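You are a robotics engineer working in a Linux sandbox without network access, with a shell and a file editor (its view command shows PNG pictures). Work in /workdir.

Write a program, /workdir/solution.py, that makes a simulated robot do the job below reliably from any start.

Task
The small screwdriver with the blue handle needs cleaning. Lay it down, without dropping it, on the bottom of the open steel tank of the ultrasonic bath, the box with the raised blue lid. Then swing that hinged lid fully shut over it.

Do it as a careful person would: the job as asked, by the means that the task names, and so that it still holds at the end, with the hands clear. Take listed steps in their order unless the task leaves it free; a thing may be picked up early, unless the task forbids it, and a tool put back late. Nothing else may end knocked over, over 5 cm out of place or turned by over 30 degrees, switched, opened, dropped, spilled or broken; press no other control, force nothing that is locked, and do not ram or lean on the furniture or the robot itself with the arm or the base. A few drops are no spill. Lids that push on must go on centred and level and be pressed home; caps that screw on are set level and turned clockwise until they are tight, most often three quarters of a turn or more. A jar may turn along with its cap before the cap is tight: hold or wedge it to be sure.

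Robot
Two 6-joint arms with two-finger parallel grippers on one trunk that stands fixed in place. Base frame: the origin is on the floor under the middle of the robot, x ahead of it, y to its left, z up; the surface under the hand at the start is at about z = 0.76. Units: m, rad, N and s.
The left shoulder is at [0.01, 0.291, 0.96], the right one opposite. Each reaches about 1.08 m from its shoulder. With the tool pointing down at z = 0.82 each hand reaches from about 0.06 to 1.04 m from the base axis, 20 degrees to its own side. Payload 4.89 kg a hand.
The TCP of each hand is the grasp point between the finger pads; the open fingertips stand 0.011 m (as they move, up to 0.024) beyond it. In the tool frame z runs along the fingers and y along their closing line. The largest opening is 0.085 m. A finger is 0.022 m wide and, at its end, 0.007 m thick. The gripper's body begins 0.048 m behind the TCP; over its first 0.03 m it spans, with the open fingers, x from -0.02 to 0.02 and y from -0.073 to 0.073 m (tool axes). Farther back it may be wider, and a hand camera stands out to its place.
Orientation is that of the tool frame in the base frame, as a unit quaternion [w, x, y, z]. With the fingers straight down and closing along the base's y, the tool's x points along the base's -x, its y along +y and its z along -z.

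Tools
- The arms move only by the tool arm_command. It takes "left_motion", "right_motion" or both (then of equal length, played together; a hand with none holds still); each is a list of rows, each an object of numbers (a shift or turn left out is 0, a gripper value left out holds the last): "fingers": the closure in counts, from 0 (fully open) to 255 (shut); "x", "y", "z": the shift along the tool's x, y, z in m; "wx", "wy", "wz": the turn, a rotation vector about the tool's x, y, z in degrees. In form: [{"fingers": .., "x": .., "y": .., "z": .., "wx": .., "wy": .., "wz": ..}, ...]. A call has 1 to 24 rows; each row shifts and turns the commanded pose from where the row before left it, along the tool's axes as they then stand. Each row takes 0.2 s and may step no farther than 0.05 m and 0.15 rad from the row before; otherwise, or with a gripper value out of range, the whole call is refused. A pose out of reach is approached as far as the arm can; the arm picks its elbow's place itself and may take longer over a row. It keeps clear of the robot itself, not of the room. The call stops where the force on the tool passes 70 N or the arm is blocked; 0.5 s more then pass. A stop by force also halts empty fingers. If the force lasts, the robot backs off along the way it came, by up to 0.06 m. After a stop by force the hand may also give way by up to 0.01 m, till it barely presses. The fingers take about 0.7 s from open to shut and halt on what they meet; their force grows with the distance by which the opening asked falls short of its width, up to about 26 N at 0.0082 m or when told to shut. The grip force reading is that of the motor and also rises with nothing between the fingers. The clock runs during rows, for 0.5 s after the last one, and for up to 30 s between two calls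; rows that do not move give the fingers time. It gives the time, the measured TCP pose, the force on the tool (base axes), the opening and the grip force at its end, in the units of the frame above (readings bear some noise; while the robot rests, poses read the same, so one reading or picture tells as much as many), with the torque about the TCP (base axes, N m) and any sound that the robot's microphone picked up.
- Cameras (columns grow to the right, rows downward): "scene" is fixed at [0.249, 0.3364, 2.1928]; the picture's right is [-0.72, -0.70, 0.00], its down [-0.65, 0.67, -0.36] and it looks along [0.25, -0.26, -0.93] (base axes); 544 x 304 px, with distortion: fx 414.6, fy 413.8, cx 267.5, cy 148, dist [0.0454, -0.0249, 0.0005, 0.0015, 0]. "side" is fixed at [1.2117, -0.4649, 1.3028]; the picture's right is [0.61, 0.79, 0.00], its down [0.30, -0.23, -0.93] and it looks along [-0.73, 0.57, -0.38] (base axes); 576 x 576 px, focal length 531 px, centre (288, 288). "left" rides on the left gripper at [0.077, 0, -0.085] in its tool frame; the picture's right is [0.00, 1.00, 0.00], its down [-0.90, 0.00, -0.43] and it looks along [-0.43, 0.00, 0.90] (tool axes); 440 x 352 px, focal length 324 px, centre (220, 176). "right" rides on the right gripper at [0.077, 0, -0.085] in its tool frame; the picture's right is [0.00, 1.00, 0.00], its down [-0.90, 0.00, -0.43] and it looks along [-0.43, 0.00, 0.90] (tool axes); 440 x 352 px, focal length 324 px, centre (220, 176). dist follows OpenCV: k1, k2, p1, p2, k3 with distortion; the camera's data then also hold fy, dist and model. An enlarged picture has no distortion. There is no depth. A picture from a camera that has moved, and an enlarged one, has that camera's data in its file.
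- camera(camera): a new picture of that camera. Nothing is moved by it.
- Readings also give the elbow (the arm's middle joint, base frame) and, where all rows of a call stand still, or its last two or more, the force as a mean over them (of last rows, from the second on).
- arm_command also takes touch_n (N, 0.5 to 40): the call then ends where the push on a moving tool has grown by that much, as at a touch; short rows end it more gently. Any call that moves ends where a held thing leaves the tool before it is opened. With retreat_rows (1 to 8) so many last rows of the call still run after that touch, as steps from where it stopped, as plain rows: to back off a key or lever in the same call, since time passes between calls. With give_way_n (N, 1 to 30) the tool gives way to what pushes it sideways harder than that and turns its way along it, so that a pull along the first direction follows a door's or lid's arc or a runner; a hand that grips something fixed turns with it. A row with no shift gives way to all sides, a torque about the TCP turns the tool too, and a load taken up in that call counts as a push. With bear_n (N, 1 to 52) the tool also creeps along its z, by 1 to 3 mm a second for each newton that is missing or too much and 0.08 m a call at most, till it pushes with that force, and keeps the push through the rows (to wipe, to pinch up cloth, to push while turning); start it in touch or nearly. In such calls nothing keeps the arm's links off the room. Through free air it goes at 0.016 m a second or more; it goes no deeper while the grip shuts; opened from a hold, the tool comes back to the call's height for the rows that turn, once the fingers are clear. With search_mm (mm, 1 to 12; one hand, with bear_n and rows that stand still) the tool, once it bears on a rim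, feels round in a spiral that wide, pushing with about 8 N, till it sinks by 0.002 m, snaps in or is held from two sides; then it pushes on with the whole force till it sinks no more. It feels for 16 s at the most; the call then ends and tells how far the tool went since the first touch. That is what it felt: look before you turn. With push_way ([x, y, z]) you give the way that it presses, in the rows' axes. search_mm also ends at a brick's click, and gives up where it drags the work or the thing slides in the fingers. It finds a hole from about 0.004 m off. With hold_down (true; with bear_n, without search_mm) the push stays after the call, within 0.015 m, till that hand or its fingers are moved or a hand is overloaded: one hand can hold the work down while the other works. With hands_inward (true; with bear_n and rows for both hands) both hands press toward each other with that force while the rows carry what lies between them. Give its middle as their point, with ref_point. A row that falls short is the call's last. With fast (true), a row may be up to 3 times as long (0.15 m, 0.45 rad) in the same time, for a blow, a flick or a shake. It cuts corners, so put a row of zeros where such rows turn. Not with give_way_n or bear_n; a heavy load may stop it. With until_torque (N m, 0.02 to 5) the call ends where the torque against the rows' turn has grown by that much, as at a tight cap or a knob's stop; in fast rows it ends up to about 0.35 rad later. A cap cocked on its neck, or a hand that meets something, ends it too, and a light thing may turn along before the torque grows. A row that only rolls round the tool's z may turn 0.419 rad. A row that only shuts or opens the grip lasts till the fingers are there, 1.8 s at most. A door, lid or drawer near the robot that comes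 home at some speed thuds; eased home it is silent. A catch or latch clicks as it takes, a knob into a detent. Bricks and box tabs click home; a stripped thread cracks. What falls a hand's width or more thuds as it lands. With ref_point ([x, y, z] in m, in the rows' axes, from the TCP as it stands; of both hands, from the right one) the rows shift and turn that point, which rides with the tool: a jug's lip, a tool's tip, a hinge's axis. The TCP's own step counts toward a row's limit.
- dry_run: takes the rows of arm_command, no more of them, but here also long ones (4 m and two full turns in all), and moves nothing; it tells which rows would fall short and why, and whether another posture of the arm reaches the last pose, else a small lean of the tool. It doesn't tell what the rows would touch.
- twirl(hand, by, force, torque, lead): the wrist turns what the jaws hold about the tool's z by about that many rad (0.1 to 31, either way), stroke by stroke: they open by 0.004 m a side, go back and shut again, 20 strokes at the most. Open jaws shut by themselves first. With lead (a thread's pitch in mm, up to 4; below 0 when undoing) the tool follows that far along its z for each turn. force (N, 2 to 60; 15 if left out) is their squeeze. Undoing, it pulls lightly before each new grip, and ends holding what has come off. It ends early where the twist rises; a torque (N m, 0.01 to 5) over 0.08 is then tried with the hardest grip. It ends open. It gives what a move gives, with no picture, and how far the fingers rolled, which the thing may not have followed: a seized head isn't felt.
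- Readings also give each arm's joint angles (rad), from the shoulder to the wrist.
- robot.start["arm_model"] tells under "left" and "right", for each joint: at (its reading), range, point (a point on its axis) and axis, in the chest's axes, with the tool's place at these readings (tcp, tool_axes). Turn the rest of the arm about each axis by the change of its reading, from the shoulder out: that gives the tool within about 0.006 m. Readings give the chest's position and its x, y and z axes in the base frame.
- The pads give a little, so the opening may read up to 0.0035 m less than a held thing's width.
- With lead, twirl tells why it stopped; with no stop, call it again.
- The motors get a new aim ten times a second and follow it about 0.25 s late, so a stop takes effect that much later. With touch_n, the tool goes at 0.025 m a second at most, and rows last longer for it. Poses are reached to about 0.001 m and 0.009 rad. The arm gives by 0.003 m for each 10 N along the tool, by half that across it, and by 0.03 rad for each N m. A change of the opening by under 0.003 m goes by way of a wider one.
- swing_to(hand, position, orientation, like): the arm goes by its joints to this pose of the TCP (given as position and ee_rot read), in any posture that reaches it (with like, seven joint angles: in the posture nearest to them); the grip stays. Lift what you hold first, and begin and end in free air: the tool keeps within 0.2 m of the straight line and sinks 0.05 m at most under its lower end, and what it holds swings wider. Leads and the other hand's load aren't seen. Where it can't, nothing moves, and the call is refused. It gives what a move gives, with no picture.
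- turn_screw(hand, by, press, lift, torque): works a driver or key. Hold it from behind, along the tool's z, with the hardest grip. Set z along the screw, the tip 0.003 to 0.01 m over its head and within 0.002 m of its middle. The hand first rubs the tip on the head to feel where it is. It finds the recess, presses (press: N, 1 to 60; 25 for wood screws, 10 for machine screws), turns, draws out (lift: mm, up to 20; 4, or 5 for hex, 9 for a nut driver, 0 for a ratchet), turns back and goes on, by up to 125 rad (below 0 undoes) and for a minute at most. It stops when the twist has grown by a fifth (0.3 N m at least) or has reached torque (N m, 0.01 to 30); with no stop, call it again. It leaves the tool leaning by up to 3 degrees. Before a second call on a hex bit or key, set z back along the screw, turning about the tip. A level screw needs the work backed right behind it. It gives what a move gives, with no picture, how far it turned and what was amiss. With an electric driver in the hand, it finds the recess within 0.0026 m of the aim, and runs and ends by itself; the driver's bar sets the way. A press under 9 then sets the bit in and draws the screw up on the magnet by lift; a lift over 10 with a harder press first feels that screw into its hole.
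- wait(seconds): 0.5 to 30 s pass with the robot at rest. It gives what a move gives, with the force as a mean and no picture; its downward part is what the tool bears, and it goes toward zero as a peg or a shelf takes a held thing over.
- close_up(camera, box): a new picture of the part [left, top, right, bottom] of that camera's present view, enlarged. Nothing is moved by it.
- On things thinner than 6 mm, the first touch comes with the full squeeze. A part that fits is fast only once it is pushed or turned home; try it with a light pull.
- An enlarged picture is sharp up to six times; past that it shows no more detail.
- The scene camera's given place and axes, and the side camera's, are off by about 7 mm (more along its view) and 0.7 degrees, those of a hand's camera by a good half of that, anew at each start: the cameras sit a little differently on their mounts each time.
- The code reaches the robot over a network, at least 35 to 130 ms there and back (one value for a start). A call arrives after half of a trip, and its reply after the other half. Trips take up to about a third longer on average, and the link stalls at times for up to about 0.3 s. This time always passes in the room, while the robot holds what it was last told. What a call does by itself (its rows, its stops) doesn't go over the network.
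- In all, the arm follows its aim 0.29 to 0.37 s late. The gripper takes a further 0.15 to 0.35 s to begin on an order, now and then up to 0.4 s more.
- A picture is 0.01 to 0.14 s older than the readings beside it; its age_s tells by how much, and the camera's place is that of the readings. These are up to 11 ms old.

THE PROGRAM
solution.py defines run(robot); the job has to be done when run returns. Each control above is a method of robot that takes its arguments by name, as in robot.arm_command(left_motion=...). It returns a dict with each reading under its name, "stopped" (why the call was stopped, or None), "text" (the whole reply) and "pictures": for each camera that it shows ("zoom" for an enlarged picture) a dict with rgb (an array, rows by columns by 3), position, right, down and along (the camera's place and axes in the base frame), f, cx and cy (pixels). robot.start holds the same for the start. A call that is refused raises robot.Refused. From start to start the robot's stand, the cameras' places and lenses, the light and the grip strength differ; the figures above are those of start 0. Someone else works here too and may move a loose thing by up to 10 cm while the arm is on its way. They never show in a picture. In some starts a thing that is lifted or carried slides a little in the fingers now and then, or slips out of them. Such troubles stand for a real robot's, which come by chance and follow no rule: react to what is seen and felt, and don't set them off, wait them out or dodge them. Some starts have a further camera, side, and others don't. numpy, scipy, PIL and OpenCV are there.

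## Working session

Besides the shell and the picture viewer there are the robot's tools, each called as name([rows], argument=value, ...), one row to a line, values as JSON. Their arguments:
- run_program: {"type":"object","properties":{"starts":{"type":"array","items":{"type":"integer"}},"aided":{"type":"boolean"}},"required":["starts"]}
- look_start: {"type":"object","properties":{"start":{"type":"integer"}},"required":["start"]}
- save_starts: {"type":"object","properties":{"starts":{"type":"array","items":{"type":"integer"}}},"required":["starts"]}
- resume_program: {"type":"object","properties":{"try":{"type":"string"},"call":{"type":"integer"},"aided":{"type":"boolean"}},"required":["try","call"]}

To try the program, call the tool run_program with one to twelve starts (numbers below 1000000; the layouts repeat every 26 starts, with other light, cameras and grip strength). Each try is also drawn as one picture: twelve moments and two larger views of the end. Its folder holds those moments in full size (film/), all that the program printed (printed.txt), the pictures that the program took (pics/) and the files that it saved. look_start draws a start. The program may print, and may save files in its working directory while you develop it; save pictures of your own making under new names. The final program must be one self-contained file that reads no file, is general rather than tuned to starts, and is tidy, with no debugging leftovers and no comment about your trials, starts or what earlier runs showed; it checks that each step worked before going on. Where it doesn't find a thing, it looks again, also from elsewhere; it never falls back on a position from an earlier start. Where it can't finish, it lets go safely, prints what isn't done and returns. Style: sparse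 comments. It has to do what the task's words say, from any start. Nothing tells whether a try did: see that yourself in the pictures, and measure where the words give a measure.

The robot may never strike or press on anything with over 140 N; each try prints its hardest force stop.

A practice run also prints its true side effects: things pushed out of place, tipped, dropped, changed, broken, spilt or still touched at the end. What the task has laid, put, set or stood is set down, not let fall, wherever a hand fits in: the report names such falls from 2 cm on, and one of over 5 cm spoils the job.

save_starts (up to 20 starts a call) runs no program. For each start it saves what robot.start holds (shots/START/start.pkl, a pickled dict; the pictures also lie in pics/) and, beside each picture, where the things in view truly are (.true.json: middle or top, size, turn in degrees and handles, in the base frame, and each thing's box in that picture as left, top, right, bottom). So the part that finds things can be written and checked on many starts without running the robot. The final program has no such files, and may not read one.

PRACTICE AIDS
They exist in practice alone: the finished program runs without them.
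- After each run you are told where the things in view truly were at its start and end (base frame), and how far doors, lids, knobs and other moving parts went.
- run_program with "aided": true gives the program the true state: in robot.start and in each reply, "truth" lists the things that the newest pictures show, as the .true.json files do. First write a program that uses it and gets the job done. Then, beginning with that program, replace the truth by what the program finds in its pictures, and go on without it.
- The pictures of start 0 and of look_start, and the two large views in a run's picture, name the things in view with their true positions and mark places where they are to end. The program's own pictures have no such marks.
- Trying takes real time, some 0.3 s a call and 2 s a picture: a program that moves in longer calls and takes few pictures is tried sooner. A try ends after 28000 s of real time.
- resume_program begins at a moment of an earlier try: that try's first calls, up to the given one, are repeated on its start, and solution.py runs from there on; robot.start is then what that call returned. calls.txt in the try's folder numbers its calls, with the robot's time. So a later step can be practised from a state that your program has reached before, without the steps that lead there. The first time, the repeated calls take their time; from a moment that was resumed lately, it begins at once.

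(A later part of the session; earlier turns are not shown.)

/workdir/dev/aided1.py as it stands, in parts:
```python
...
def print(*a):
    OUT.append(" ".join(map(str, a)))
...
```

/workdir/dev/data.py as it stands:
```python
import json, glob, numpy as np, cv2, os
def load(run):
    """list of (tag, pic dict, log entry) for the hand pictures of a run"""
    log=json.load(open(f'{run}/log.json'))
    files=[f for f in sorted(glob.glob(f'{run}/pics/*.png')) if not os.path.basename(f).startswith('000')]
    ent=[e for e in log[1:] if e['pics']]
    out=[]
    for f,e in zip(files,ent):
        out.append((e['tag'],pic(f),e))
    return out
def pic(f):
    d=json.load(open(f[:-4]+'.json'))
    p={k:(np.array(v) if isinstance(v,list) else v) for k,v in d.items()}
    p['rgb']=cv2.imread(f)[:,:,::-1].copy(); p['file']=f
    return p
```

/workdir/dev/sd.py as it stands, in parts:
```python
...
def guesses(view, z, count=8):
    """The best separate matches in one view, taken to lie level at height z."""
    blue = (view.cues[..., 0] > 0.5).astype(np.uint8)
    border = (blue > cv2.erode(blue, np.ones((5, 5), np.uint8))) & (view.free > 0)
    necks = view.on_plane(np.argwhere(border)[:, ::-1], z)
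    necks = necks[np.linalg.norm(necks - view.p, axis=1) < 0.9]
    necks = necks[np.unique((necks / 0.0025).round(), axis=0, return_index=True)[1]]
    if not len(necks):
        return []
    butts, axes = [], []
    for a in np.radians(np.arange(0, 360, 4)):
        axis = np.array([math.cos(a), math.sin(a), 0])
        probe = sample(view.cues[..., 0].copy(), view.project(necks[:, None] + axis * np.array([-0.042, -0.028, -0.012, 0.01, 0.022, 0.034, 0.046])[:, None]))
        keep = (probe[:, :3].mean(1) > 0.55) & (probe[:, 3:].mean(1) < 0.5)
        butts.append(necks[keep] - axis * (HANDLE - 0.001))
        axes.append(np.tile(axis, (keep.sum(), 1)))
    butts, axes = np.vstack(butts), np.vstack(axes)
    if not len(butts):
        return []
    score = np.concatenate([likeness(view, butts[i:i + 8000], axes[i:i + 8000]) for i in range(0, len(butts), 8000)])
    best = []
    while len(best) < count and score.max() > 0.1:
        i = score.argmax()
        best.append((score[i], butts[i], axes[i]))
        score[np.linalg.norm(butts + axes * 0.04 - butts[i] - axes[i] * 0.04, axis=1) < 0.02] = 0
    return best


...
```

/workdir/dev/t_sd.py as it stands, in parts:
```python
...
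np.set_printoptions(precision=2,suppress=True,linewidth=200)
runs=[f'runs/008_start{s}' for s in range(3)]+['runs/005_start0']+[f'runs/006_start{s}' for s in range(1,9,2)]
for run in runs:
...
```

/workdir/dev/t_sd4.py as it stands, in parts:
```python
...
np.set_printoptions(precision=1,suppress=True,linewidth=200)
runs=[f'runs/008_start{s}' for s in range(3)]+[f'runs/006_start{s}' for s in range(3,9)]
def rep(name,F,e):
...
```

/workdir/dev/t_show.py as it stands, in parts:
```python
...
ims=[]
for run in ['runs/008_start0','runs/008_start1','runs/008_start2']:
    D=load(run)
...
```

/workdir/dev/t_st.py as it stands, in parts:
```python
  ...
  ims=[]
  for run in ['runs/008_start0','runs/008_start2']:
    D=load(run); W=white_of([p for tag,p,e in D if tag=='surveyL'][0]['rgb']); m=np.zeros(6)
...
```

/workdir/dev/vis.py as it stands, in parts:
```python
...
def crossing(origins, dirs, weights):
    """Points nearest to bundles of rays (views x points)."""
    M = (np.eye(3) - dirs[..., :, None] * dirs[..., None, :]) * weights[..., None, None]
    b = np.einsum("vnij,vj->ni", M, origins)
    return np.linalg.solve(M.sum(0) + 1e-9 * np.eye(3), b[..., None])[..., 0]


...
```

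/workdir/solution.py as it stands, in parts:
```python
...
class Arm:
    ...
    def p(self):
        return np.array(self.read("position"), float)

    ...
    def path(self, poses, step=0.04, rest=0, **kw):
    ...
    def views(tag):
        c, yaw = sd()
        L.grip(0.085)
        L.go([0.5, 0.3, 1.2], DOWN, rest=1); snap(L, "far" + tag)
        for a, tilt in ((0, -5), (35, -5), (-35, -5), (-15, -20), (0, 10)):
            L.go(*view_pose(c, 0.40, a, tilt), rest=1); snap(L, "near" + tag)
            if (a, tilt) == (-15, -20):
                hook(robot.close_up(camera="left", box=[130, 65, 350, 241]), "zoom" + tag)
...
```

View /workdir/dev/a.png

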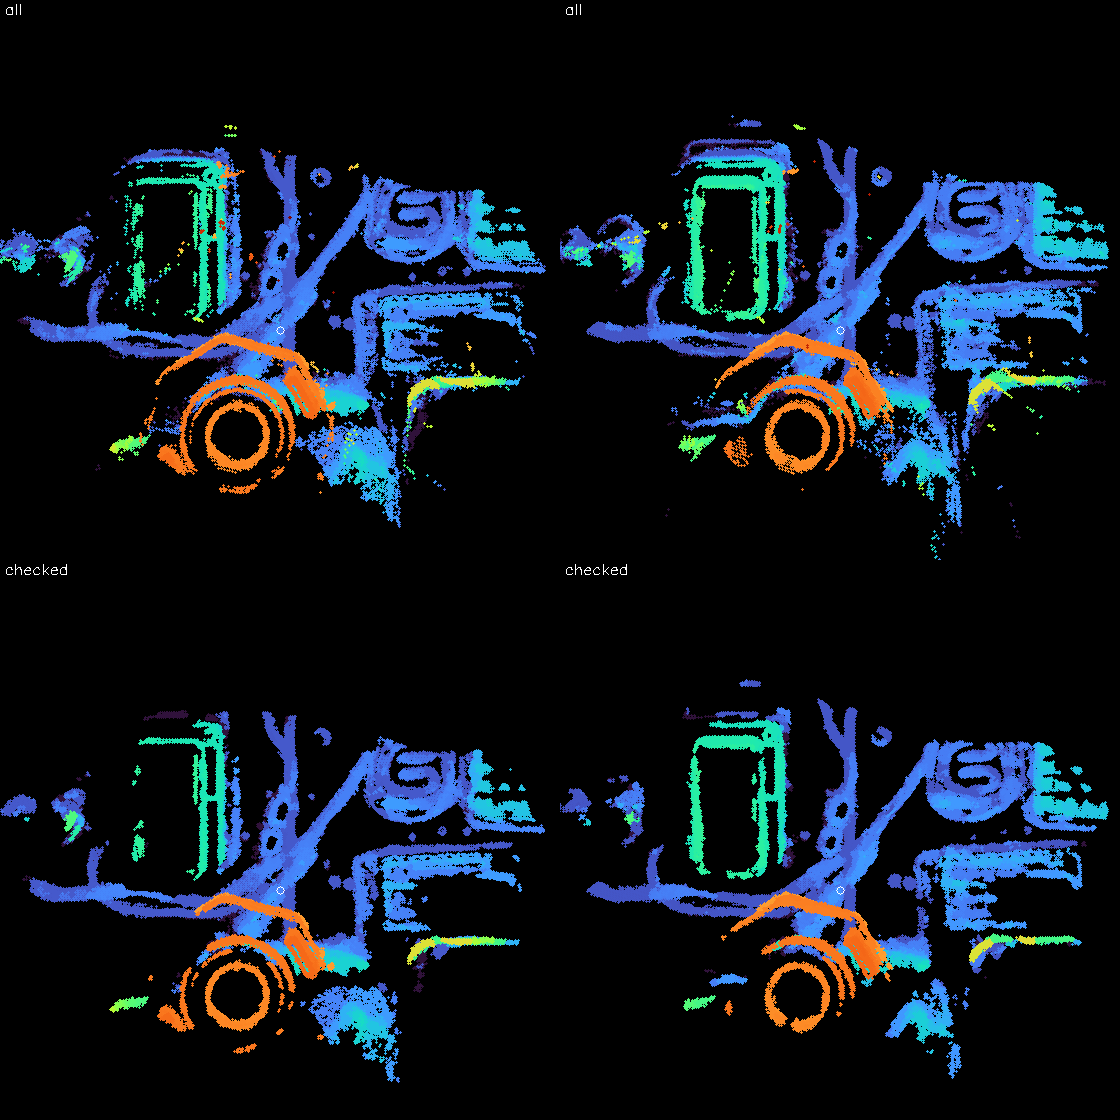

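```bash
cd /workdir
cat > dev/p1.py <<'E'
"""Lay the blue-handled screwdriver in the ultrasonic bath and shut the lid over it."""
import math
from collections import namedtuple
from itertools import product

import cv2
import numpy as np
from scipy.optimize import least_squares
from scipy.spatial import cKDTree
from scipy.spatial.transform import Rotation

UP = np.array([0.0, 0, 1])
DOWN = np.diag([-1.0, 1, -1])
BENCH = 0.76

CAMERA = np.array([0.077, 0, -0.085])
CAMERA_AXES = np.array([[0, 1, 0], [-0.902, 0, -0.4317], [-0.4317, 0, 0.902]]).T
MOUNT_PLAY = np.array([0.008, 0.008, 0.008, 0.004, 0.004, 0.007])
FINGERTIP = 0.0242

# Screwdriver: distances run from the butt of the handle towards the tip.
LENGTH, HANDLE, RADIUS = 0.116, 0.0535, 0.008
PROFILE = ((0.006, 0.018, 0.032, 0.045, 0.051), (0.0072, 0.0083, 0.0076, 0.006, 0.0062))

# Bath: measured from the point on the bench under the middle of the tank.
TANK_FLOOR, TANK_RIM, TANK_LONG, TANK_WIDE = 0.054, 0.1184, 0.078, 0.048
HINGE_BACK, HINGE_UP, LID_OPEN = 0.058, 0.122, math.radians(100)

Tool = namedtuple("Tool", "score butt axis")


def unit(v):
    return v / np.maximum(np.linalg.norm(v, axis=-1, keepdims=True), 1e-9)


def ramp(x, lo, hi):
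    return np.clip((x - lo) / (hi - lo), 0, 1)


def turn(axis, deg):
    return Rotation.from_rotvec(unit(np.asarray(axis, float)) * math.radians(deg)).as_matrix()


def direction(yaw, pitch=0.0):
    return np.stack([np.cos(yaw) * np.cos(pitch), np.sin(yaw) * np.cos(pitch), np.sin(pitch) + 0 * yaw], -1)


def climb(score, start, spread, rounds=8, size=250):
    """Maximise a score over rows of parameters by narrowing down random samples."""
    rng = np.random.default_rng(0)
    mean, cov = np.array(start, float), np.diag(np.square(spread))
    for _ in range(rounds):
        trial = rng.multivariate_normal(mean, cov, size)
        elite = trial[np.argsort(score(trial))[-size // 8:]]
        cov = 0.7 * (elite - mean).T @ (elite - mean) / len(elite) + 0.15 * cov
        mean = elite.mean(0)
    return mean, float(score(mean[None])[0])


# ---------------------------------------------------------------- pictures

def sample(image, uv):
    out = cv2.remap(image, uv.astype(np.float32).reshape(-1, uv.shape[-2], 2), None, cv2.INTER_LINEAR)
    return out.reshape(uv.shape[:-1] + image.shape[2:])


def contrast(a, b):
    d = np.linalg.norm(a - b, axis=-1)
    return d / (d + 0.25)


def white_of(rgb):
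    """The colour of the bench in a picture that shows much of it."""
    px = rgb[::2, ::2].reshape(-1, 3).astype(np.float32)
    level = px.mean(1)
    lo, hi = np.percentile(level, [65, 92])
    grey = px[(px.max(1) < 248) & (level > 0.7 * lo) & (px.min(1) > 0.7 * px.max(1))]
    tint = np.median(grey / grey.mean(1, keepdims=True), 0) if len(grey) > 200 else np.ones(3)
    return (tint * np.median(level[(level >= lo) & (level <= hi)])).astype(np.float32)


class View:
    """A hand camera's picture. The mount, shared by all its views, corrects the given pose."""

    def __init__(self, picture, mount, white, opening):
        self.rgb, self.f, self.mount = picture["rgb"], picture["f"], mount
        self.centre = np.array([picture["cx"], picture["cy"]]) - 0.5
        u, _, vt = np.linalg.svd(np.column_stack([picture["right"], picture["down"], picture["along"]]))
        self.given_R, self.given_p = u @ vt, np.array(picture["position"], float)
        self.free = self.beside_fingers(opening)
        balanced = self.rgb.astype(np.float32) / white
        self.smooth = cv2.GaussianBlur(balanced, (0, 0), 0.7)
        r, g, b = cv2.split(cv2.GaussianBlur(balanced, (0, 0), 0.5))
        depth, hue, lit = (b - r) / (r + g + b + 0.02), (b - g) / np.maximum(b - r, 0.01), ramp(r + g + b, 0.15, 0.3)
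        self.handle_blue = ramp(depth, 0.11, 0.21) * ramp(hue, 0.36, 0.5) * lit
        self.lid_blue = ramp(depth, 0.05, 0.1) * ramp(depth, 0.28, 0.22) * lit
        r, g, b = np.log(r + 0.06), np.log(g + 0.06), np.log(b + 0.06)
        self.tone = np.dstack([(r + g + b) / 3, b - r, 3 * g - 1.5 * (r + b)])

    def beside_fingers(self, opening):
        free = np.zeros(self.rgb.shape[:2], np.uint8)
        free[2:-2, 2:-2] = 255
        tip = np.interp(opening, [0.02, 0.04, 0.06, 0.085], [FINGERTIP, 0.0226, 0.019, 0.011])
        levels = ((0.016, -0.005, 0.018, tip + 0.007), (-0.02, -0.005, 0.018, tip),
                  (0.022, -0.005, 0.035, tip - 0.035), (0.026, -0.005 - opening / 3, 0.05, -0.05))
        for side in (-1, 1):
            corners = np.array([(x, side * (opening / 2 + y), z) for x, *ys, z in levels for y in ys])
            q = (corners - CAMERA) @ CAMERA_AXES
            cv2.fillConvexPoly(free, cv2.convexHull((self.centre + self.f * q[:, :2] / q[:, 2:]).astype(np.int32)), 0)
        return free

    @property
    def R(self):
        return self.given_R @ cv2.Rodrigues(self.mount[:3])[0]

    @property
    def p(self):
        return self.given_p + self.given_R @ self.mount[3:]

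    def project(self, points):
        q = (points - self.p) @ self.R
        return self.centre + self.f * q[..., :2] / np.maximum(q[..., 2:], 1e-3)

    def rays(self, uv):
        uv = (np.asarray(uv, float) - self.centre) / self.f
        return unit(np.concatenate([uv, np.ones_like(uv[..., :1])], -1) @ self.R.T)

    def on_plane(self, uv, z):
        d = self.rays(uv)
        return self.p + d * (z - self.p[2]) / np.minimum(d[..., 2:], -1e-3)


def match_features(views):
    """Pixels of the features that three or more views share, and which views see each."""
    sift = cv2.SIFT_create(contrastThreshold=0.012, enable_precise_upscale=True)
    spots, looks = [], []
    for v in views:
        keys, descriptors = sift.detectAndCompute(cv2.cvtColor(v.rgb, cv2.COLOR_RGB2GRAY), v.free)
        small = [i for i, k in enumerate(keys) if k.size < 14]
        spots.append(np.array([keys[i].pt for i in small]))
        looks.append(descriptors[small] if small else None)
    track = {}
    for a, b in product(range(len(views)), repeat=2):
        if a <= b or min(len(spots[a]), len(spots[b])) < 2:
            continue
        off_line = np.abs(unit(np.cross(views[a].rays(spots[a]), views[a].p - views[b].p)) @ views[b].rays(spots[b]).T)
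        unlike = (looks[a] ** 2).sum(1)[:, None] + (looks[b] ** 2).sum(1) - 2 * looks[a] @ looks[b].T
        unlike[off_line > 0.05] = 1e6
        two, back = np.partition(unlike, 1, axis=1), unlike.argmin(0)
        for i, j in enumerate(unlike.argmin(1)):
            if two[i, 0] < min(0.56 * two[i, 1], 220 ** 2) and back[j] == i:
                ends = (a, *spots[a][i]), (b, *spots[b][j])
                joined = frozenset().union(*(track.get(e, {e}) for e in ends))
                if len({e[0] for e in joined}) == len(joined):
                    track.update(dict.fromkeys(joined, joined))
    tracks = [t for t in set(track.values()) if len(t) >= 3]
    uv, seen = np.zeros((len(views), len(tracks), 2)), np.zeros((len(views), len(tracks)), bool)
    for n, t in enumerate(tracks):
        for i, x, y in t:
            uv[i, n], seen[i, n] = (x, y), True
    return uv, seen


def feature_misses(views, uv, seen):
    rays = np.array([v.rays(u) for v, u in zip(views, uv)])
    across = (np.eye(3) - rays[..., :, None] * rays[..., None, :]) * seen[..., None, None]
    pull = np.einsum("vnij,vj->ni", across, np.array([v.p for v in views]))
    points = np.linalg.solve(across.sum(0) + 1e-9 * np.eye(3), pull[..., None])[..., 0]
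    return np.array([v.project(points) - u for v, u in zip(views, uv)]) * seen[..., None]


def calibrate(views):
    """Fit the views' mount to the features they share; returns the features that agree."""
    mount = views[0].mount
    uv, seen = match_features(views)

    def misses(x):
        mount[:] = x * MOUNT_PLAY
        return np.r_[feature_misses(views, uv, seen)[seen].ravel(), 0.3 * x]

    for gate, scale in ((12, 1.0), (2, 0.3), (1, 0.2)):
        good = np.linalg.norm(feature_misses(views, uv, seen), axis=2).max(0) < gate
        uv, seen = uv[:, good], seen[:, good]
        if good.sum() < 6:
            break
        misses(least_squares(misses, mount / MOUNT_PLAY, loss="soft_l1", f_scale=scale).x)
    return uv, seen


def relief(views):
    """Points on the edges of things, found by sweeping level planes through the views."""
    small = [cv2.pyrDown(np.dstack([v.tone * [70, 50, 35] + [190, 100, 100], 255 - v.free]).clip(0, 255).astype(np.uint8)) for v in views]
    h, w = small[0].shape[:2]
    corners = np.float32([[0, 0], [w, 0], [w, h / 2], [0, h / 2]])
    clouds = []
    for ref, mine in zip(views, small):
        slope = np.hypot(cv2.Sobel(mine[..., 0], cv2.CV_32F, 1, 0), cv2.Sobel(mine[..., 0], cv2.CV_32F, 0, 1))
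        ys, xs = np.nonzero((slope > 30) & (cv2.dilate(mine[..., 3], np.ones((3, 3), np.uint8)) == 0))
        levels = ref.p[2] - 1 / np.linspace(1 / (ref.p[2] - BENCH + 0.012), 1 / (ref.p[2] - BENCH - 0.28), 150)
        cost = np.empty((len(levels), len(xs)), np.float32)
        for i, z in enumerate(levels):
            ground, misses = ref.on_plane(2 * corners, z), []
            for v, theirs in zip(views, small):
                if v is not ref:
                    warp = cv2.getPerspectiveTransform(corners, v.project(ground).astype(np.float32) / 2)
                    moved = cv2.warpPerspective(theirs, warp, (w, h), flags=cv2.INTER_LINEAR | cv2.WARP_INVERSE_MAP, borderValue=(0, 0, 0, 255))
                    miss = cv2.transform(cv2.absdiff(moved, mine), np.full((1, 4), 4, np.float32))
                    misses.append(cv2.blur(miss, (5, 5))[ys, xs])
            cost[i] = np.sort(misses, 0)[:2].mean(0)
        best, least = cost.argmin(0), cost.min(0)
        rival = np.where(np.abs(np.arange(len(levels))[:, None] - best) > 4, cost, 255).min(0)
        sure = (least < 0.75 * rival) & (least < 70)
        clouds.append(ref.on_plane(2 * np.c_[xs, ys][sure], levels[best[sure], None]))
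    trees = [cKDTree(c) for c in clouds]
    points = np.vstack([c[sum(t.query(c, distance_upper_bound=0.005)[0] < 1 for t in trees) >= 3] for c in clouds])
    points = points[points[:, 2] > BENCH + 0.004]
    return points[np.unique((points / 0.003).round(), axis=0, return_index=True)[1]]


def bare_bench(views, points):
    """Which of these points of the bench every view that sees them shows as bare."""
    seen, bare = np.zeros(points.shape[:-1], bool), np.ones(points.shape[:-1], bool)
    for v in views:
        uv = v.project(points)
        level = cv2.GaussianBlur(v.tone[..., 0], (0, 0), 1.0)
        rough = cv2.morphologyEx(level, cv2.MORPH_GRADIENT, np.ones((5, 5), np.uint8))
        tone, inside = sample(v.tone, uv), sample(v.free, uv) == 255
        bare &= ~inside | ((tone[..., 0] > -0.7) & (np.abs(tone[..., 1:]).max(-1) < 0.25) & (sample(rough, uv) < 0.16))
        seen |= inside
    return seen & bare


# ---------------------------------------------------------------- the screwdriver

def likeness(view, butt, axis, with_shaft=True):
    """How much a view looks like the screwdriver at each of these poses, from 0 to 1."""
    ray = unit(butt + axis * 0.03 - view.p)
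    across = unit(np.cross(axis, ray))
    slant = np.tan(np.arcsin((axis * ray).sum(1, keepdims=True).clip(-0.9, 0.9)))

    def at(image, along, side=0.0):
        points = butt[:, None] + axis[:, None] * along[..., None] + across[:, None] * np.asarray(side)[..., None]
        return sample(image, view.project(points))

    along = np.linspace(0.006, 0.049, 8)
    r = np.interp(along, *PROFILE)
    body = np.mean([at(view.handle_blue, along, k * r) for k in (-0.5, 0, 0.5)], (0, 2))
    sides = [np.mean([contrast(at(view.tone, along, s * (r - w)), at(view.tone, along, s * (r + w))) for w in (0.001, 0.0025)], (0, 2))
             for s in (-1, 1)]
    w = np.array([0.001, 0.002, 0.004])
    ends = [contrast(at(view.tone, e - w), at(view.tone, e + w)).mean(1)
            for e in (-0.003 * np.abs(slant), HANDLE + np.maximum(0.005 * slant, 0.0025 * slant))]
    score = body ** 1.5 * (np.minimum(*sides) + 0.5 * sum(sides + ends)) / 3
    if not with_shaft:
        return score
    along = np.linspace(0.058, 0.106, 9)
    strip = {k: at(view.tone, along, k * 0.0015) for k in range(-3, 4)}
    level, blue, green = np.moveaxis(strip[0], -1, 0)
    steel = (1 - 0.8 * at(view.handle_blue, along)) * ramp(level, -1.35, -0.85) * ramp(blue, 0.8, 0.4) * ramp(np.abs(green), 0.6, 0.25)
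    ridge = np.sqrt(np.max([((middle - strip[-k]) * (middle - strip[k])).sum(-1).clip(0)
                            for middle, k in ((strip[0], 2), ((strip[-1] + strip[1]) / 2, 3))], 0))
    return score * steel.mean(1) * np.sqrt((ridge / (ridge + 0.12)).mean(1))


def agreement(views, butt, axis):
    """Likeness over several views. The worst third may be hidden and doesn't count."""
    return np.sort([likeness(v, butt, axis) for v in views], 0)[len(views) // 3:].mean(0)


def guess_tools(view, z):
    """The best separate matches in one view, taken to lie level at height z."""
    blue = (view.handle_blue > 0.5).astype(np.uint8)
    border = (blue > cv2.erode(blue, np.ones((5, 5), np.uint8))) & (view.free > 0)
    necks = view.on_plane(np.argwhere(border)[:, ::-1], z)
    necks = necks[np.unique((necks / 0.0025).round(), axis=0, return_index=True)[1]][:30000]
    if not len(necks):
        return []
    probes = np.array([-0.042, -0.028, -0.012, 0.01, 0.022, 0.034, 0.046])[:, None]
    found = []
    for axis in direction(np.radians(np.arange(0, 360, 4))):
        blue = sample(view.handle_blue, view.project(necks[:, None] + axis * probes))
        butts = necks[(blue[:, :3].mean(1) > 0.55) & (blue[:, 3:].mean(1) < 0.5)] - axis * (HANDLE - 0.001)
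        if len(butts):
            scores = likeness(view, butts, np.tile(axis, (len(butts), 1)))
            found += [Tool(scores[i], butts[i], axis) for i in np.argsort(-scores)[:10] if scores[i] > 0.1]
    return best_apart(found, 3)


def best_apart(tools, count):
    best = []
    for t in sorted(tools, key=lambda t: -t.score):
        if len(best) < count and all(np.linalg.norm(t.butt - b.butt) > 0.02 for b in best):
            best.append(t)
    return best


def refine_tool(views, tool, floor, lift=0.003):
    pitch = math.asin(tool.axis[2])

    def pose(x):
        axis = direction(x[..., 3], x[..., 4])
        return x[..., :3] - axis * 0.04, axis

    def score(x):
        butt, axis = pose(x)
        sunk = (floor + 0.006 - butt[:, 2] - 0.018 * axis[:, 2]).clip(0) + (floor - butt[:, 2] - LENGTH * axis[:, 2]).clip(0)
        return agreement(views, butt, axis) - 10 * sunk - 0.3 * (x[:, 4] - pitch) ** 2

    start = [*(tool.butt + tool.axis * 0.04), math.atan2(tool.axis[1], tool.axis[0]), pitch]
    x, best = climb(score, start, [0.002, 0.002, lift, 0.04, 20 * lift])
    return Tool(best, *pose(x))


def locate_tools(views, floor):
    """The likeliest poses of the screwdriver on or somewhat above the floor height, best first."""
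    found = []
    for v in views:
        for _, butt, axis in guess_tools(v, floor + RADIUS):
            ray = butt + axis * HANDLE - v.p
            butts = butt + ray * np.linspace(-0.004, 0.08, 29)[:, None] / ray[2]
            scores = agreement(views, butts, np.tile(axis, (len(butts), 1)))
            found.append(Tool(scores.max(), butts[scores.argmax()], axis))
    return best_apart([refine_tool(views, t, floor) for t in best_apart(found, 3)], 3)


def tool_in_hand(view, p, R, held):
    """The held screwdriver's pose in the tool frame, seen from the side of its handle."""
    grip = held.butt - held.axis * held.butt[0] / held.axis[0]
    start = np.array([np.linalg.norm(held.butt - grip), 0, grip[2], math.asin(held.axis[2])])

    def pose(x):
        axis = direction(np.pi + 0 * x[..., 3], x[..., 3])
        return x[..., :3] * [0, 1, 1] - axis * x[..., :1], axis

    def score(x):
        butt, axis = pose(x)
        stray = (((x - start) / [0.1, 0.03, 0.03, 1.5]) ** 2).sum(1)
        return likeness(view, p + butt @ R.T, axis @ R.T, with_shaft=False) - 0.5 * stray

    x, best = climb(score, start, [0.008, 0.001, 0.002, 0.15], rounds=10, size=400)
    return Tool(best, *pose(x))


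# ---------------------------------------------------------------- the bath

class Bath:
    """Pose: x, y, z of the point under the tank's middle, yaw, lid angle; one or rows of many."""

    def __init__(self, pose):
        self.pose = np.array(pose, float)
        self.base, self.lid_angle = self.pose[..., :3], self.pose[..., 4]
        self.along = direction(self.pose[..., 3])
        self.front = np.cross(UP, self.along)
        self.hinge = self.at(0, -HINGE_BACK, HINGE_UP)
        self.out = self.lid_way(self.lid_angle)

    def at(self, x, y, z):
        return self.base + x * self.along + y * self.front + z * UP

    def lid_way(self, angle):
        return np.cos(angle)[..., None] * self.front + np.sin(angle)[..., None] * UP

    def on_lid(self, x, r):
        return self.hinge + x * self.along + r * self.out + 0.0013 * np.cross(self.along, self.out)

    def edges(self):
        """Points on the rounded edges: place, course, outward side, radius and the colour step outwards."""
        lid, rim = (0.0021, (1, 0, -1)), (0.0, (0.2, 0.2, 0.2))
        lines = [(self.on_lid(-0.014, 0.1311), self.on_lid(0.014, 0.1311), 8, self.out, *lid)]
        for s in (-1, 1):
            lines += [(self.on_lid(s * 0.0844, 0.008), self.on_lid(s * 0.0844, 0.11), 14, s * self.along, *lid),
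                      (self.on_lid(s * 0.035, 0.1129), self.on_lid(s * 0.08, 0.1129), 8, self.out, *lid),
                      (self.on_lid(s * 0.005, 0.0031), self.on_lid(s * 0.076, 0.0031), 6, -self.out, *lid)]
            if self.lid_angle > 1.2:
                lines += [(self.at(s * 0.0815, -0.04, TANK_RIM), self.at(s * 0.0815, 0.045, TANK_RIM), 10, s * self.along, *rim),
                          (self.at(s * 0.005, 0.0513, TANK_RIM), self.at(s * 0.07, 0.0513, TANK_RIM), 7, self.front, *rim)]
        rows = [(p, unit(b - a), *rest) for a, b, n, *rest in lines for p in np.linspace(a, b, n)]
        return [np.array(column, float) for column in zip(*rows)]


def bath_likeness(view, poses):
    bath = Bath(poses)

    def look(image, points):
        return sample(image, view.project(np.stack(points, 1)))

    lid = look(view.lid_blue, [bath.on_lid(x, r) for x in (-0.075, -0.03, 0.03, 0.075) for r in (0.012, 0.06, 0.104)]).mean(1)
    beside = [bath.on_lid(x, r) for x in (-0.096, 0.096) for r in (0.02, 0.06, 0.1)] + [bath.on_lid(x, 0.127) for x in (-0.07, -0.04, 0.04, 0.07)]
    tank = [bath.at(x, y, TANK_RIM) for x in (-0.06, 0, 0.06) for y in (-0.035, 0, 0.04)]
    rim = [(x, 0.05, 0, 1) for x in (-0.06, -0.02, 0.02, 0.06)] + [(s * 0.08, y, s, 0) for s in (-1, 1) for y in (-0.025, 0, 0.025)]
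    inner, outer = (look(view.tone, [bath.at(x + w * dx, y + w * dy, TANK_RIM) for x, y, dx, dy in rim]) for w in (-0.005, 0.007))
    return (lid * (1 - look(view.lid_blue, beside).mean(1)) * (1 - look(view.lid_blue, tank).mean(1))
            * (0.4 + contrast(inner, outer).mean(1)))


def guess_bath(view):
    """Score and pose of the best match of the open bath in one view."""
    blue = cv2.morphologyEx((view.lid_blue > 0.6).astype(np.uint8), cv2.MORPH_OPEN, np.ones((5, 5), np.uint8))
    _, _, stats, middles = cv2.connectedComponentsWithStats(blue)
    best = (0.0, None)
    for i in 1 + np.argsort(-stats[1:, cv2.CC_STAT_AREA])[:4]:
        lid = view.on_plane(middles[i], BENCH + 0.18)
        shifts = np.linspace(-0.024, 0.024, 5)
        poses = np.array([(lid[0] + dx - 0.069 * math.sin(a), lid[1] + dy + 0.069 * math.cos(a), BENCH, a, LID_OPEN)
                          for a, dx, dy in product(np.radians(np.arange(-180, 180, 8)), shifts, shifts)])
        pose, score = climb(lambda x: bath_likeness(view, x), poses[bath_likeness(view, poses).argmax()], [0.006, 0.006, 0, 0.07, 0.02], rounds=6)
        if score > best[0]:
            best = (score, Bath(pose))
    return best


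def outline(view, edges):
    """Where rounded edges show in a view, their outward pixel step per mm, and how well they face it."""
    place, course, outward, radius, _ = edges
    normal = unit(np.cross(course, place - view.p))
    facing = (normal * outward).sum(1)
    normal *= np.sign(facing)[:, None]
    uv = view.project(place + normal * radius[:, None])
    return uv, view.project(place + normal * (radius[:, None] + 0.001)) - uv, np.abs(facing)


def find_edges(view, edges, reach):
    """The strongest fitting step across each edge point: pixel, normal, weight, and whether it is in sight."""
    uv, per_mm, facing = outline(view, edges)
    normal, steps = unit(per_mm), np.linspace(-1, 1, 21)
    span = np.maximum(np.linalg.norm(per_mm, axis=1) * reach * 1000, 1.6)
    line = uv[:, None] + normal[:, None] * (span[:, None] * steps)[..., None]
    change = sample(view.smooth, line + normal[:, None] * 0.75) - sample(view.smooth, line - normal[:, None] * 0.75)
    strength = (change * edges[4][:, None]).sum(-1)
    peak = (strength * (1 - 0.4 * steps ** 2)).argmax(1).clip(1, len(steps) - 2)
    a, b, c = (strength[np.arange(len(peak)), peak + i] for i in (-1, 0, 1))
    shift = steps[peak] + 0.1 * np.clip((a - c) / (2 * np.minimum(a - 2 * b + c, -1e-6)), -2, 2)
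    in_sight = (sample(view.free, line).min(1) == 255) & (facing > 0.1)
    return uv + normal * (shift * span)[:, None], normal, ramp(b, 0.006, 0.04) * in_sight * (np.abs(shift) < 0.9), in_sight


def fit_bath(views, bath, play, features=None):
    """Fit the bath's edges, and with features the mount too. Returns the bath and the share of edges found."""
    mount, x = views[0].mount, np.zeros(5)
    if features is not None:
        x = np.r_[x, mount / MOUNT_PLAY]

    def posed(x):
        if features is not None:
            mount[:] = x[5:] * MOUNT_PLAY
        return Bath(bath.pose + x[:5] * play)

    def misses(x):
        edges = posed(x).edges()
        if len(edges[0]) != len(found[0][0]):
            edges = fitted.edges()
        parts = [((outline(v, edges)[0] - uv) * normal).sum(1) * weight for v, (uv, normal, weight, _) in zip(views, found)]
        if features is not None:
            parts.append(feature_misses(views, *features)[features[1]].ravel())
        return np.concatenate(parts + [0.3 * x])

    for reach in (0.008, 0.004, 0.002, 0.0012):
        fitted = posed(x)
        found = [find_edges(v, fitted.edges(), reach) for v in views]
        x = least_squares(misses, x, loss="soft_l1", f_scale=0.3, max_nfev=12).x
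    fitted = posed(x)
    found = [find_edges(v, fitted.edges(), 0.0012) for v in views]
    return fitted, sum((f[2] > 0.2).sum() for f in found) / max(sum(f[3].sum() for f in found), 25)
E
cat > dev/t_b.py <<'E'
import sys,time; sys.path.insert(0,'dev')
from data import *; from p1 import *
np.set_printoptions(precision=1,suppress=True,linewidth=200)
def err(b,e): 
    t=np.array(e['bath']['top']); return np.r_[(b.base-[t[0],t[1],.76])*1000,np.degrees(b.pose[3:])]
for run in ['runs/005_start0']+[f'runs/006_start{s}' for s in range(1,9)]:
    D=load(run); m=np.zeros(6); G=lambda *k:[(p,e) for tag,p,e in D if tag in k]
    w=white_of(G('surveyR')[0][0]['rgb']); V=[View(p,m,w,.085) for p,e in G('surveyR','bath')]; e=G('surveyR')[0][1]
    t0=time.time(); s,b=guess_bath(V[0]); pl=G('surveyL')[0][0]
    sl,_=guess_bath(View(pl,np.zeros(6),white_of(pl['rgb']),.085))
    out=f"{run[-1]} guess {s:.2f} (L {sl:.2f}) {err(b,e)} "
    F=calibrate(V); b,q=fit_bath(V,b,np.array([.02,.02,.002,.1,.1]),F)
    out+=f"n={F[0].shape[1]} fit {q:.2f} {err(b,e)} "
    for k in ('over','check','shut'):
        p,e2=G(k)[0]; v=View(p,m,w,e2['R'][2]); b0=Bath(b.pose*[1,1,1,1,k!='shut'])
        b2,q=fit_bath([v],b0,np.array([.005,.005,1e-5,.03,.03])); out+=f"\n       {k} {q:.2f} {err(b2,e2)}"
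        if k=='shut': out+=' open-model %.2f'%fit_bath([v],b,np.array([.005,.005,1e-5,.03,.03]))[1]
        if k=='check': out+=' shut-model %.2f'%fit_bath([v],Bath(b.pose*[1,1,1,1,0]),np.array([.005,.005,1e-5,.03,.03]))[1]+' shifted %.2f'%fit_bath([v],Bath(b.pose+[.03,.02,0,0,0]),np.array([.005,.005,1e-5,.03,.03]))[1]
    print(out.replace('\n      ',' |'),'%.0fs'%(time.time()-t0))
E
python dev/t_b.py
```

```text
0 guess 1.17 (L 0.43) [ -0.7  -4.   -0.    0.6 101.1] n=23 fit 0.96 [  0.3   0.4   0.3  -0.1 100. ]  | over 0.44 [ -7.5   0.7   0.3  -0.2 100.1] | check 1.00 [  0.8   1.2   0.3   0.1 100.2] shut-model 0.20 shifted 0.18 | shut 0.98 [ 0.1  0.9  0.3  0.3 -1.2] open-model 0.16 5s
1 guess 1.18 (L 0.44) [ 1.   0.4  0.   0.9 98.2] n=28 fit 0.96 [ 0.3  0.1  0.3 -0.1 99.8]  | over 0.56 [ 3.7  0.7  0.3 -0.1 99.1] | check 1.00 [ 0.4  0.4  0.3 -0.1 99.9] shut-model 0.33 shifted 0.17 | shut 0.98 [-0.1  0.   0.3 -0.  -0.7] open-model 0.11 5s
2 guess 1.21 (L 0.54) [  1.8   3.2   0.    0.5 100.2] n=13 fit 0.96 [  0.7   0.5  -0.2  -0.1 100.2]  | over 0.52 [ 2.3  0.1 -0.2 -0.1 99.6] | check 1.00 [  0.7   1.2  -0.2   0.6 100.1] shut-model 0.68 shifted 0.26 | shut 1.00 [ 0.4  1.2 -0.2  0.8 -0.7] open-model 0.15 5s
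3 guess 1.17 (L 0.43) [ 0.9 -5.4 -0.   0.8 99.6] n=19 fit 0.95 [ 0.7  0.2  0.1 -0.1 99.9]  | over 0.68 [ 0.2  0.5  0.1 -0.1 97.2] | check 1.00 [  0.9   0.7   0.1   0.4 100. ] shut-model 0.45 shifted 0.22 | shut 1.00 [ 0.6  0.6  0.1  0.6 -1.6] open-model 0.24 4s
4 guess 1.18 (L 0.37) [ 4.   0.2 -0.   0.5 99.6] n=24 fit 0.96 [ 1.1  0.4  0.2 -0.2 99.9]  | over 0.60 [ 1.   1.1  0.2 -0.7 99.2] | check 1.00 [ 1.4  1.3  0.2  0.5 99.9] shut-model 0.29 shifted 0.16 | shut 1.00 [ 1.4  1.3  0.2  0.9 -2.1] open-model 0.26 5s
5 guess 1.20 (L 0.48) [  5.7   0.7  -0.    0.3 100.3] n=14 fit 0.97 [ 0.2  0.2 -0.6 -0.2 99.9]  | over 0.52 [-5.2  1.1 -0.6 -1.  99.4] | check 1.00 [-0.4  0.6 -0.6  2.2 99.9] shut-model 0.41 shifted 0.29 | shut 0.98 [-2.1  0.3 -0.6  2.5 -0.9] open-model 0.20 5s
6 guess 1.13 (L 0.53) [ 0.5 -3.5 -0.  -0.3 99.4] n=14 fit 0.96 [ -0.2   0.6  -0.4   0.  100. ]  | over 0.52 [-0.   0.6 -0.4 -0.1 99.3] | check 1.00 [ -0.3   0.9  -0.4   0.  100.1] shut-model 0.57 shifted 0.20 | shut 1.00 [-0.6  0.9 -0.4  0.2 -1.1] open-model 0.17 4s
7 guess 1.13 (L 0.46) [-1.   2.2  0.   0.4 99.1] n=15 fit 0.96 [  0.5   0.5   0.7  -0.  100. ]  | over 0.52 [ 5.5  1.   0.7 -0.  98.8] | check 1.00 [  0.8   1.2   0.7   0.6 100. ] shut-model 0.74 shifted 0.33 | shut 1.00 [ 0.5  0.9  0.7  0.8 -0.9] open-model 0.15 4s
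8 guess 1.21 (L 0.57) [ -3.4   4.3   0.    0.  101.1] n=37 fit 0.96 [  0.    0.6   0.7  -0.  100.1]  | over 0.48 [ -0.5   0.1   0.7  -0.1 100.2] | check 1.00 [  0.3   0.6   0.7   0.3 100.3] shut-model 0.35 shifted 0.21 | shut 1.00 [-0.2  1.1  0.7  0.5 -1.4] open-model 0.25 5s
```

```bash
cd /workdir; cat > dev/t_h.py <<'E'
import sys,time; sys.path.insert(0,'dev')
from data import *; from p1 import *
np.set_printoptions(precision=1,suppress=True,linewidth=200)
ims=[]
for run in ['runs/008_start1','runs/008_start2']:
    D=load(run); m=np.zeros(6); G=lambda *k:[(p,e) for tag,p,e in D if tag in k]
    w=white_of(G('surveyR')[0][0]['rgb']); V=[View(p,m,w,.085) for p,e in G('surveyR','sdR','check')]
    t=G('surveyR')[0][1]['bath']['top']; b=Bath([t[0],t[1],.76,0,LID_OPEN])
    F=calibrate(V); b,q=fit_bath(V,b,np.array([.02,.02,.002,.1,.1]),F); print(q,b.pose[:3]*1000,m*1000)
    for k in ('lifted','carried','over','inside'):
        p,e=G(k)[-1]; v=View(p,m,w,e['R'][2]); P=np.array(e['R'][0]); q=e['R'][1]; R=Rotation.from_quat([*q[1:],q[0]]).as_matrix()
        h=tool_in_hand(v,P,R,Tool(1,np.array([.067,0,.017]),np.array([-1.,0,0])))
        b2,q=fit_bath([v],b,np.array([.003,.003,1e-5,.02,.02]))
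        print(k,'%.2f'%h.score,(h.butt+h.axis*.058)*1000,np.degrees(h.axis[2]),'true',R.T@(np.array(e['sd']['centre'])-P)*1000,'bath %.2f'%q,(b2.pose-b.pose)[:2]*1000,'shifted %.2f'%fit_bath([v],Bath(b.pose+[.0,.025,0,0,0]),np.array([.003,.003,1e-5,.02,.02]))[1])
        im=p['rgb'][:,:,::-1].copy()
        uv,n,wt,ins=find_edges(v,b2.edges(),.0012)
        for u,a,i in zip(uv,wt,ins):
            if i: cv2.circle(im,tuple(u.round().astype(int)),2,(0,255,0) if a>.2 else (0,0,255),-1)
        ims.append(im)
cv2.imwrite('dev/a.png',cv2.resize(np.vstack([np.hstack(ims[:4]),np.hstack(ims[4:])]),None,fx=.8,fy=.8,interpolation=cv2.INTER_AREA))
E
python dev/t_h.py
```

```text
0.9666666666666667 [ 560.5 -307.2  759.9] [ 2.7 -0.4 -3.2 -0.8  1.3  1.3]
lifted 0.82 [10.7 -0.1 18.1] -3.3474286162473468 true [11.2 -0.1 17.4] bath 0.00 [0. 0.] shifted 0.00
carried 0.85 [10.9 -0.3 18. ] -2.758492905548606 true [11.1 -0.2 18.1] bath 0.00 [0. 0.] shifted 0.00
over 0.82 [10.6  0.3 18. ] -3.1490660511068906 true [11.2  0.5 17.5] bath 0.76 [-0.4  0.1] shifted 0.40
inside 0.73 [ 9.3  0.2 18.5] -3.073031184949134 true [10.9  0.4 16.3] bath 0.48 [-0.5 -0. ] shifted 0.24
0.9625 [ 560.6 -256.4  760.9] [ 1.1 -1.3  2.2 -2.  -0.   4.3]
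lifted 0.82 [ 9.2  0.1 16.9] -0.6934153017834006 true [ 8.8 -0.1 16.4] bath 0.00 [0. 0.] shifted 0.00
carried 0.84 [ 8.6  0.7 17.2] -1.6129199118623718 true [ 9.1  0.5 16.6] bath 0.00 [0. 0.] shifted 0.00
over 0.82 [ 9.2  0.6 17.1] -0.9931219821309547 true [ 8.7  0.1 16.3] bath 0.72 [-0.6 -0.1] shifted 0.36
inside 0.82 [ 8.3  0.4 16.4] 0.3743481479107228 true [ 9.  -0.4 16.1] bath 0.40 [-23.9   0.3] shifted 0.24
```

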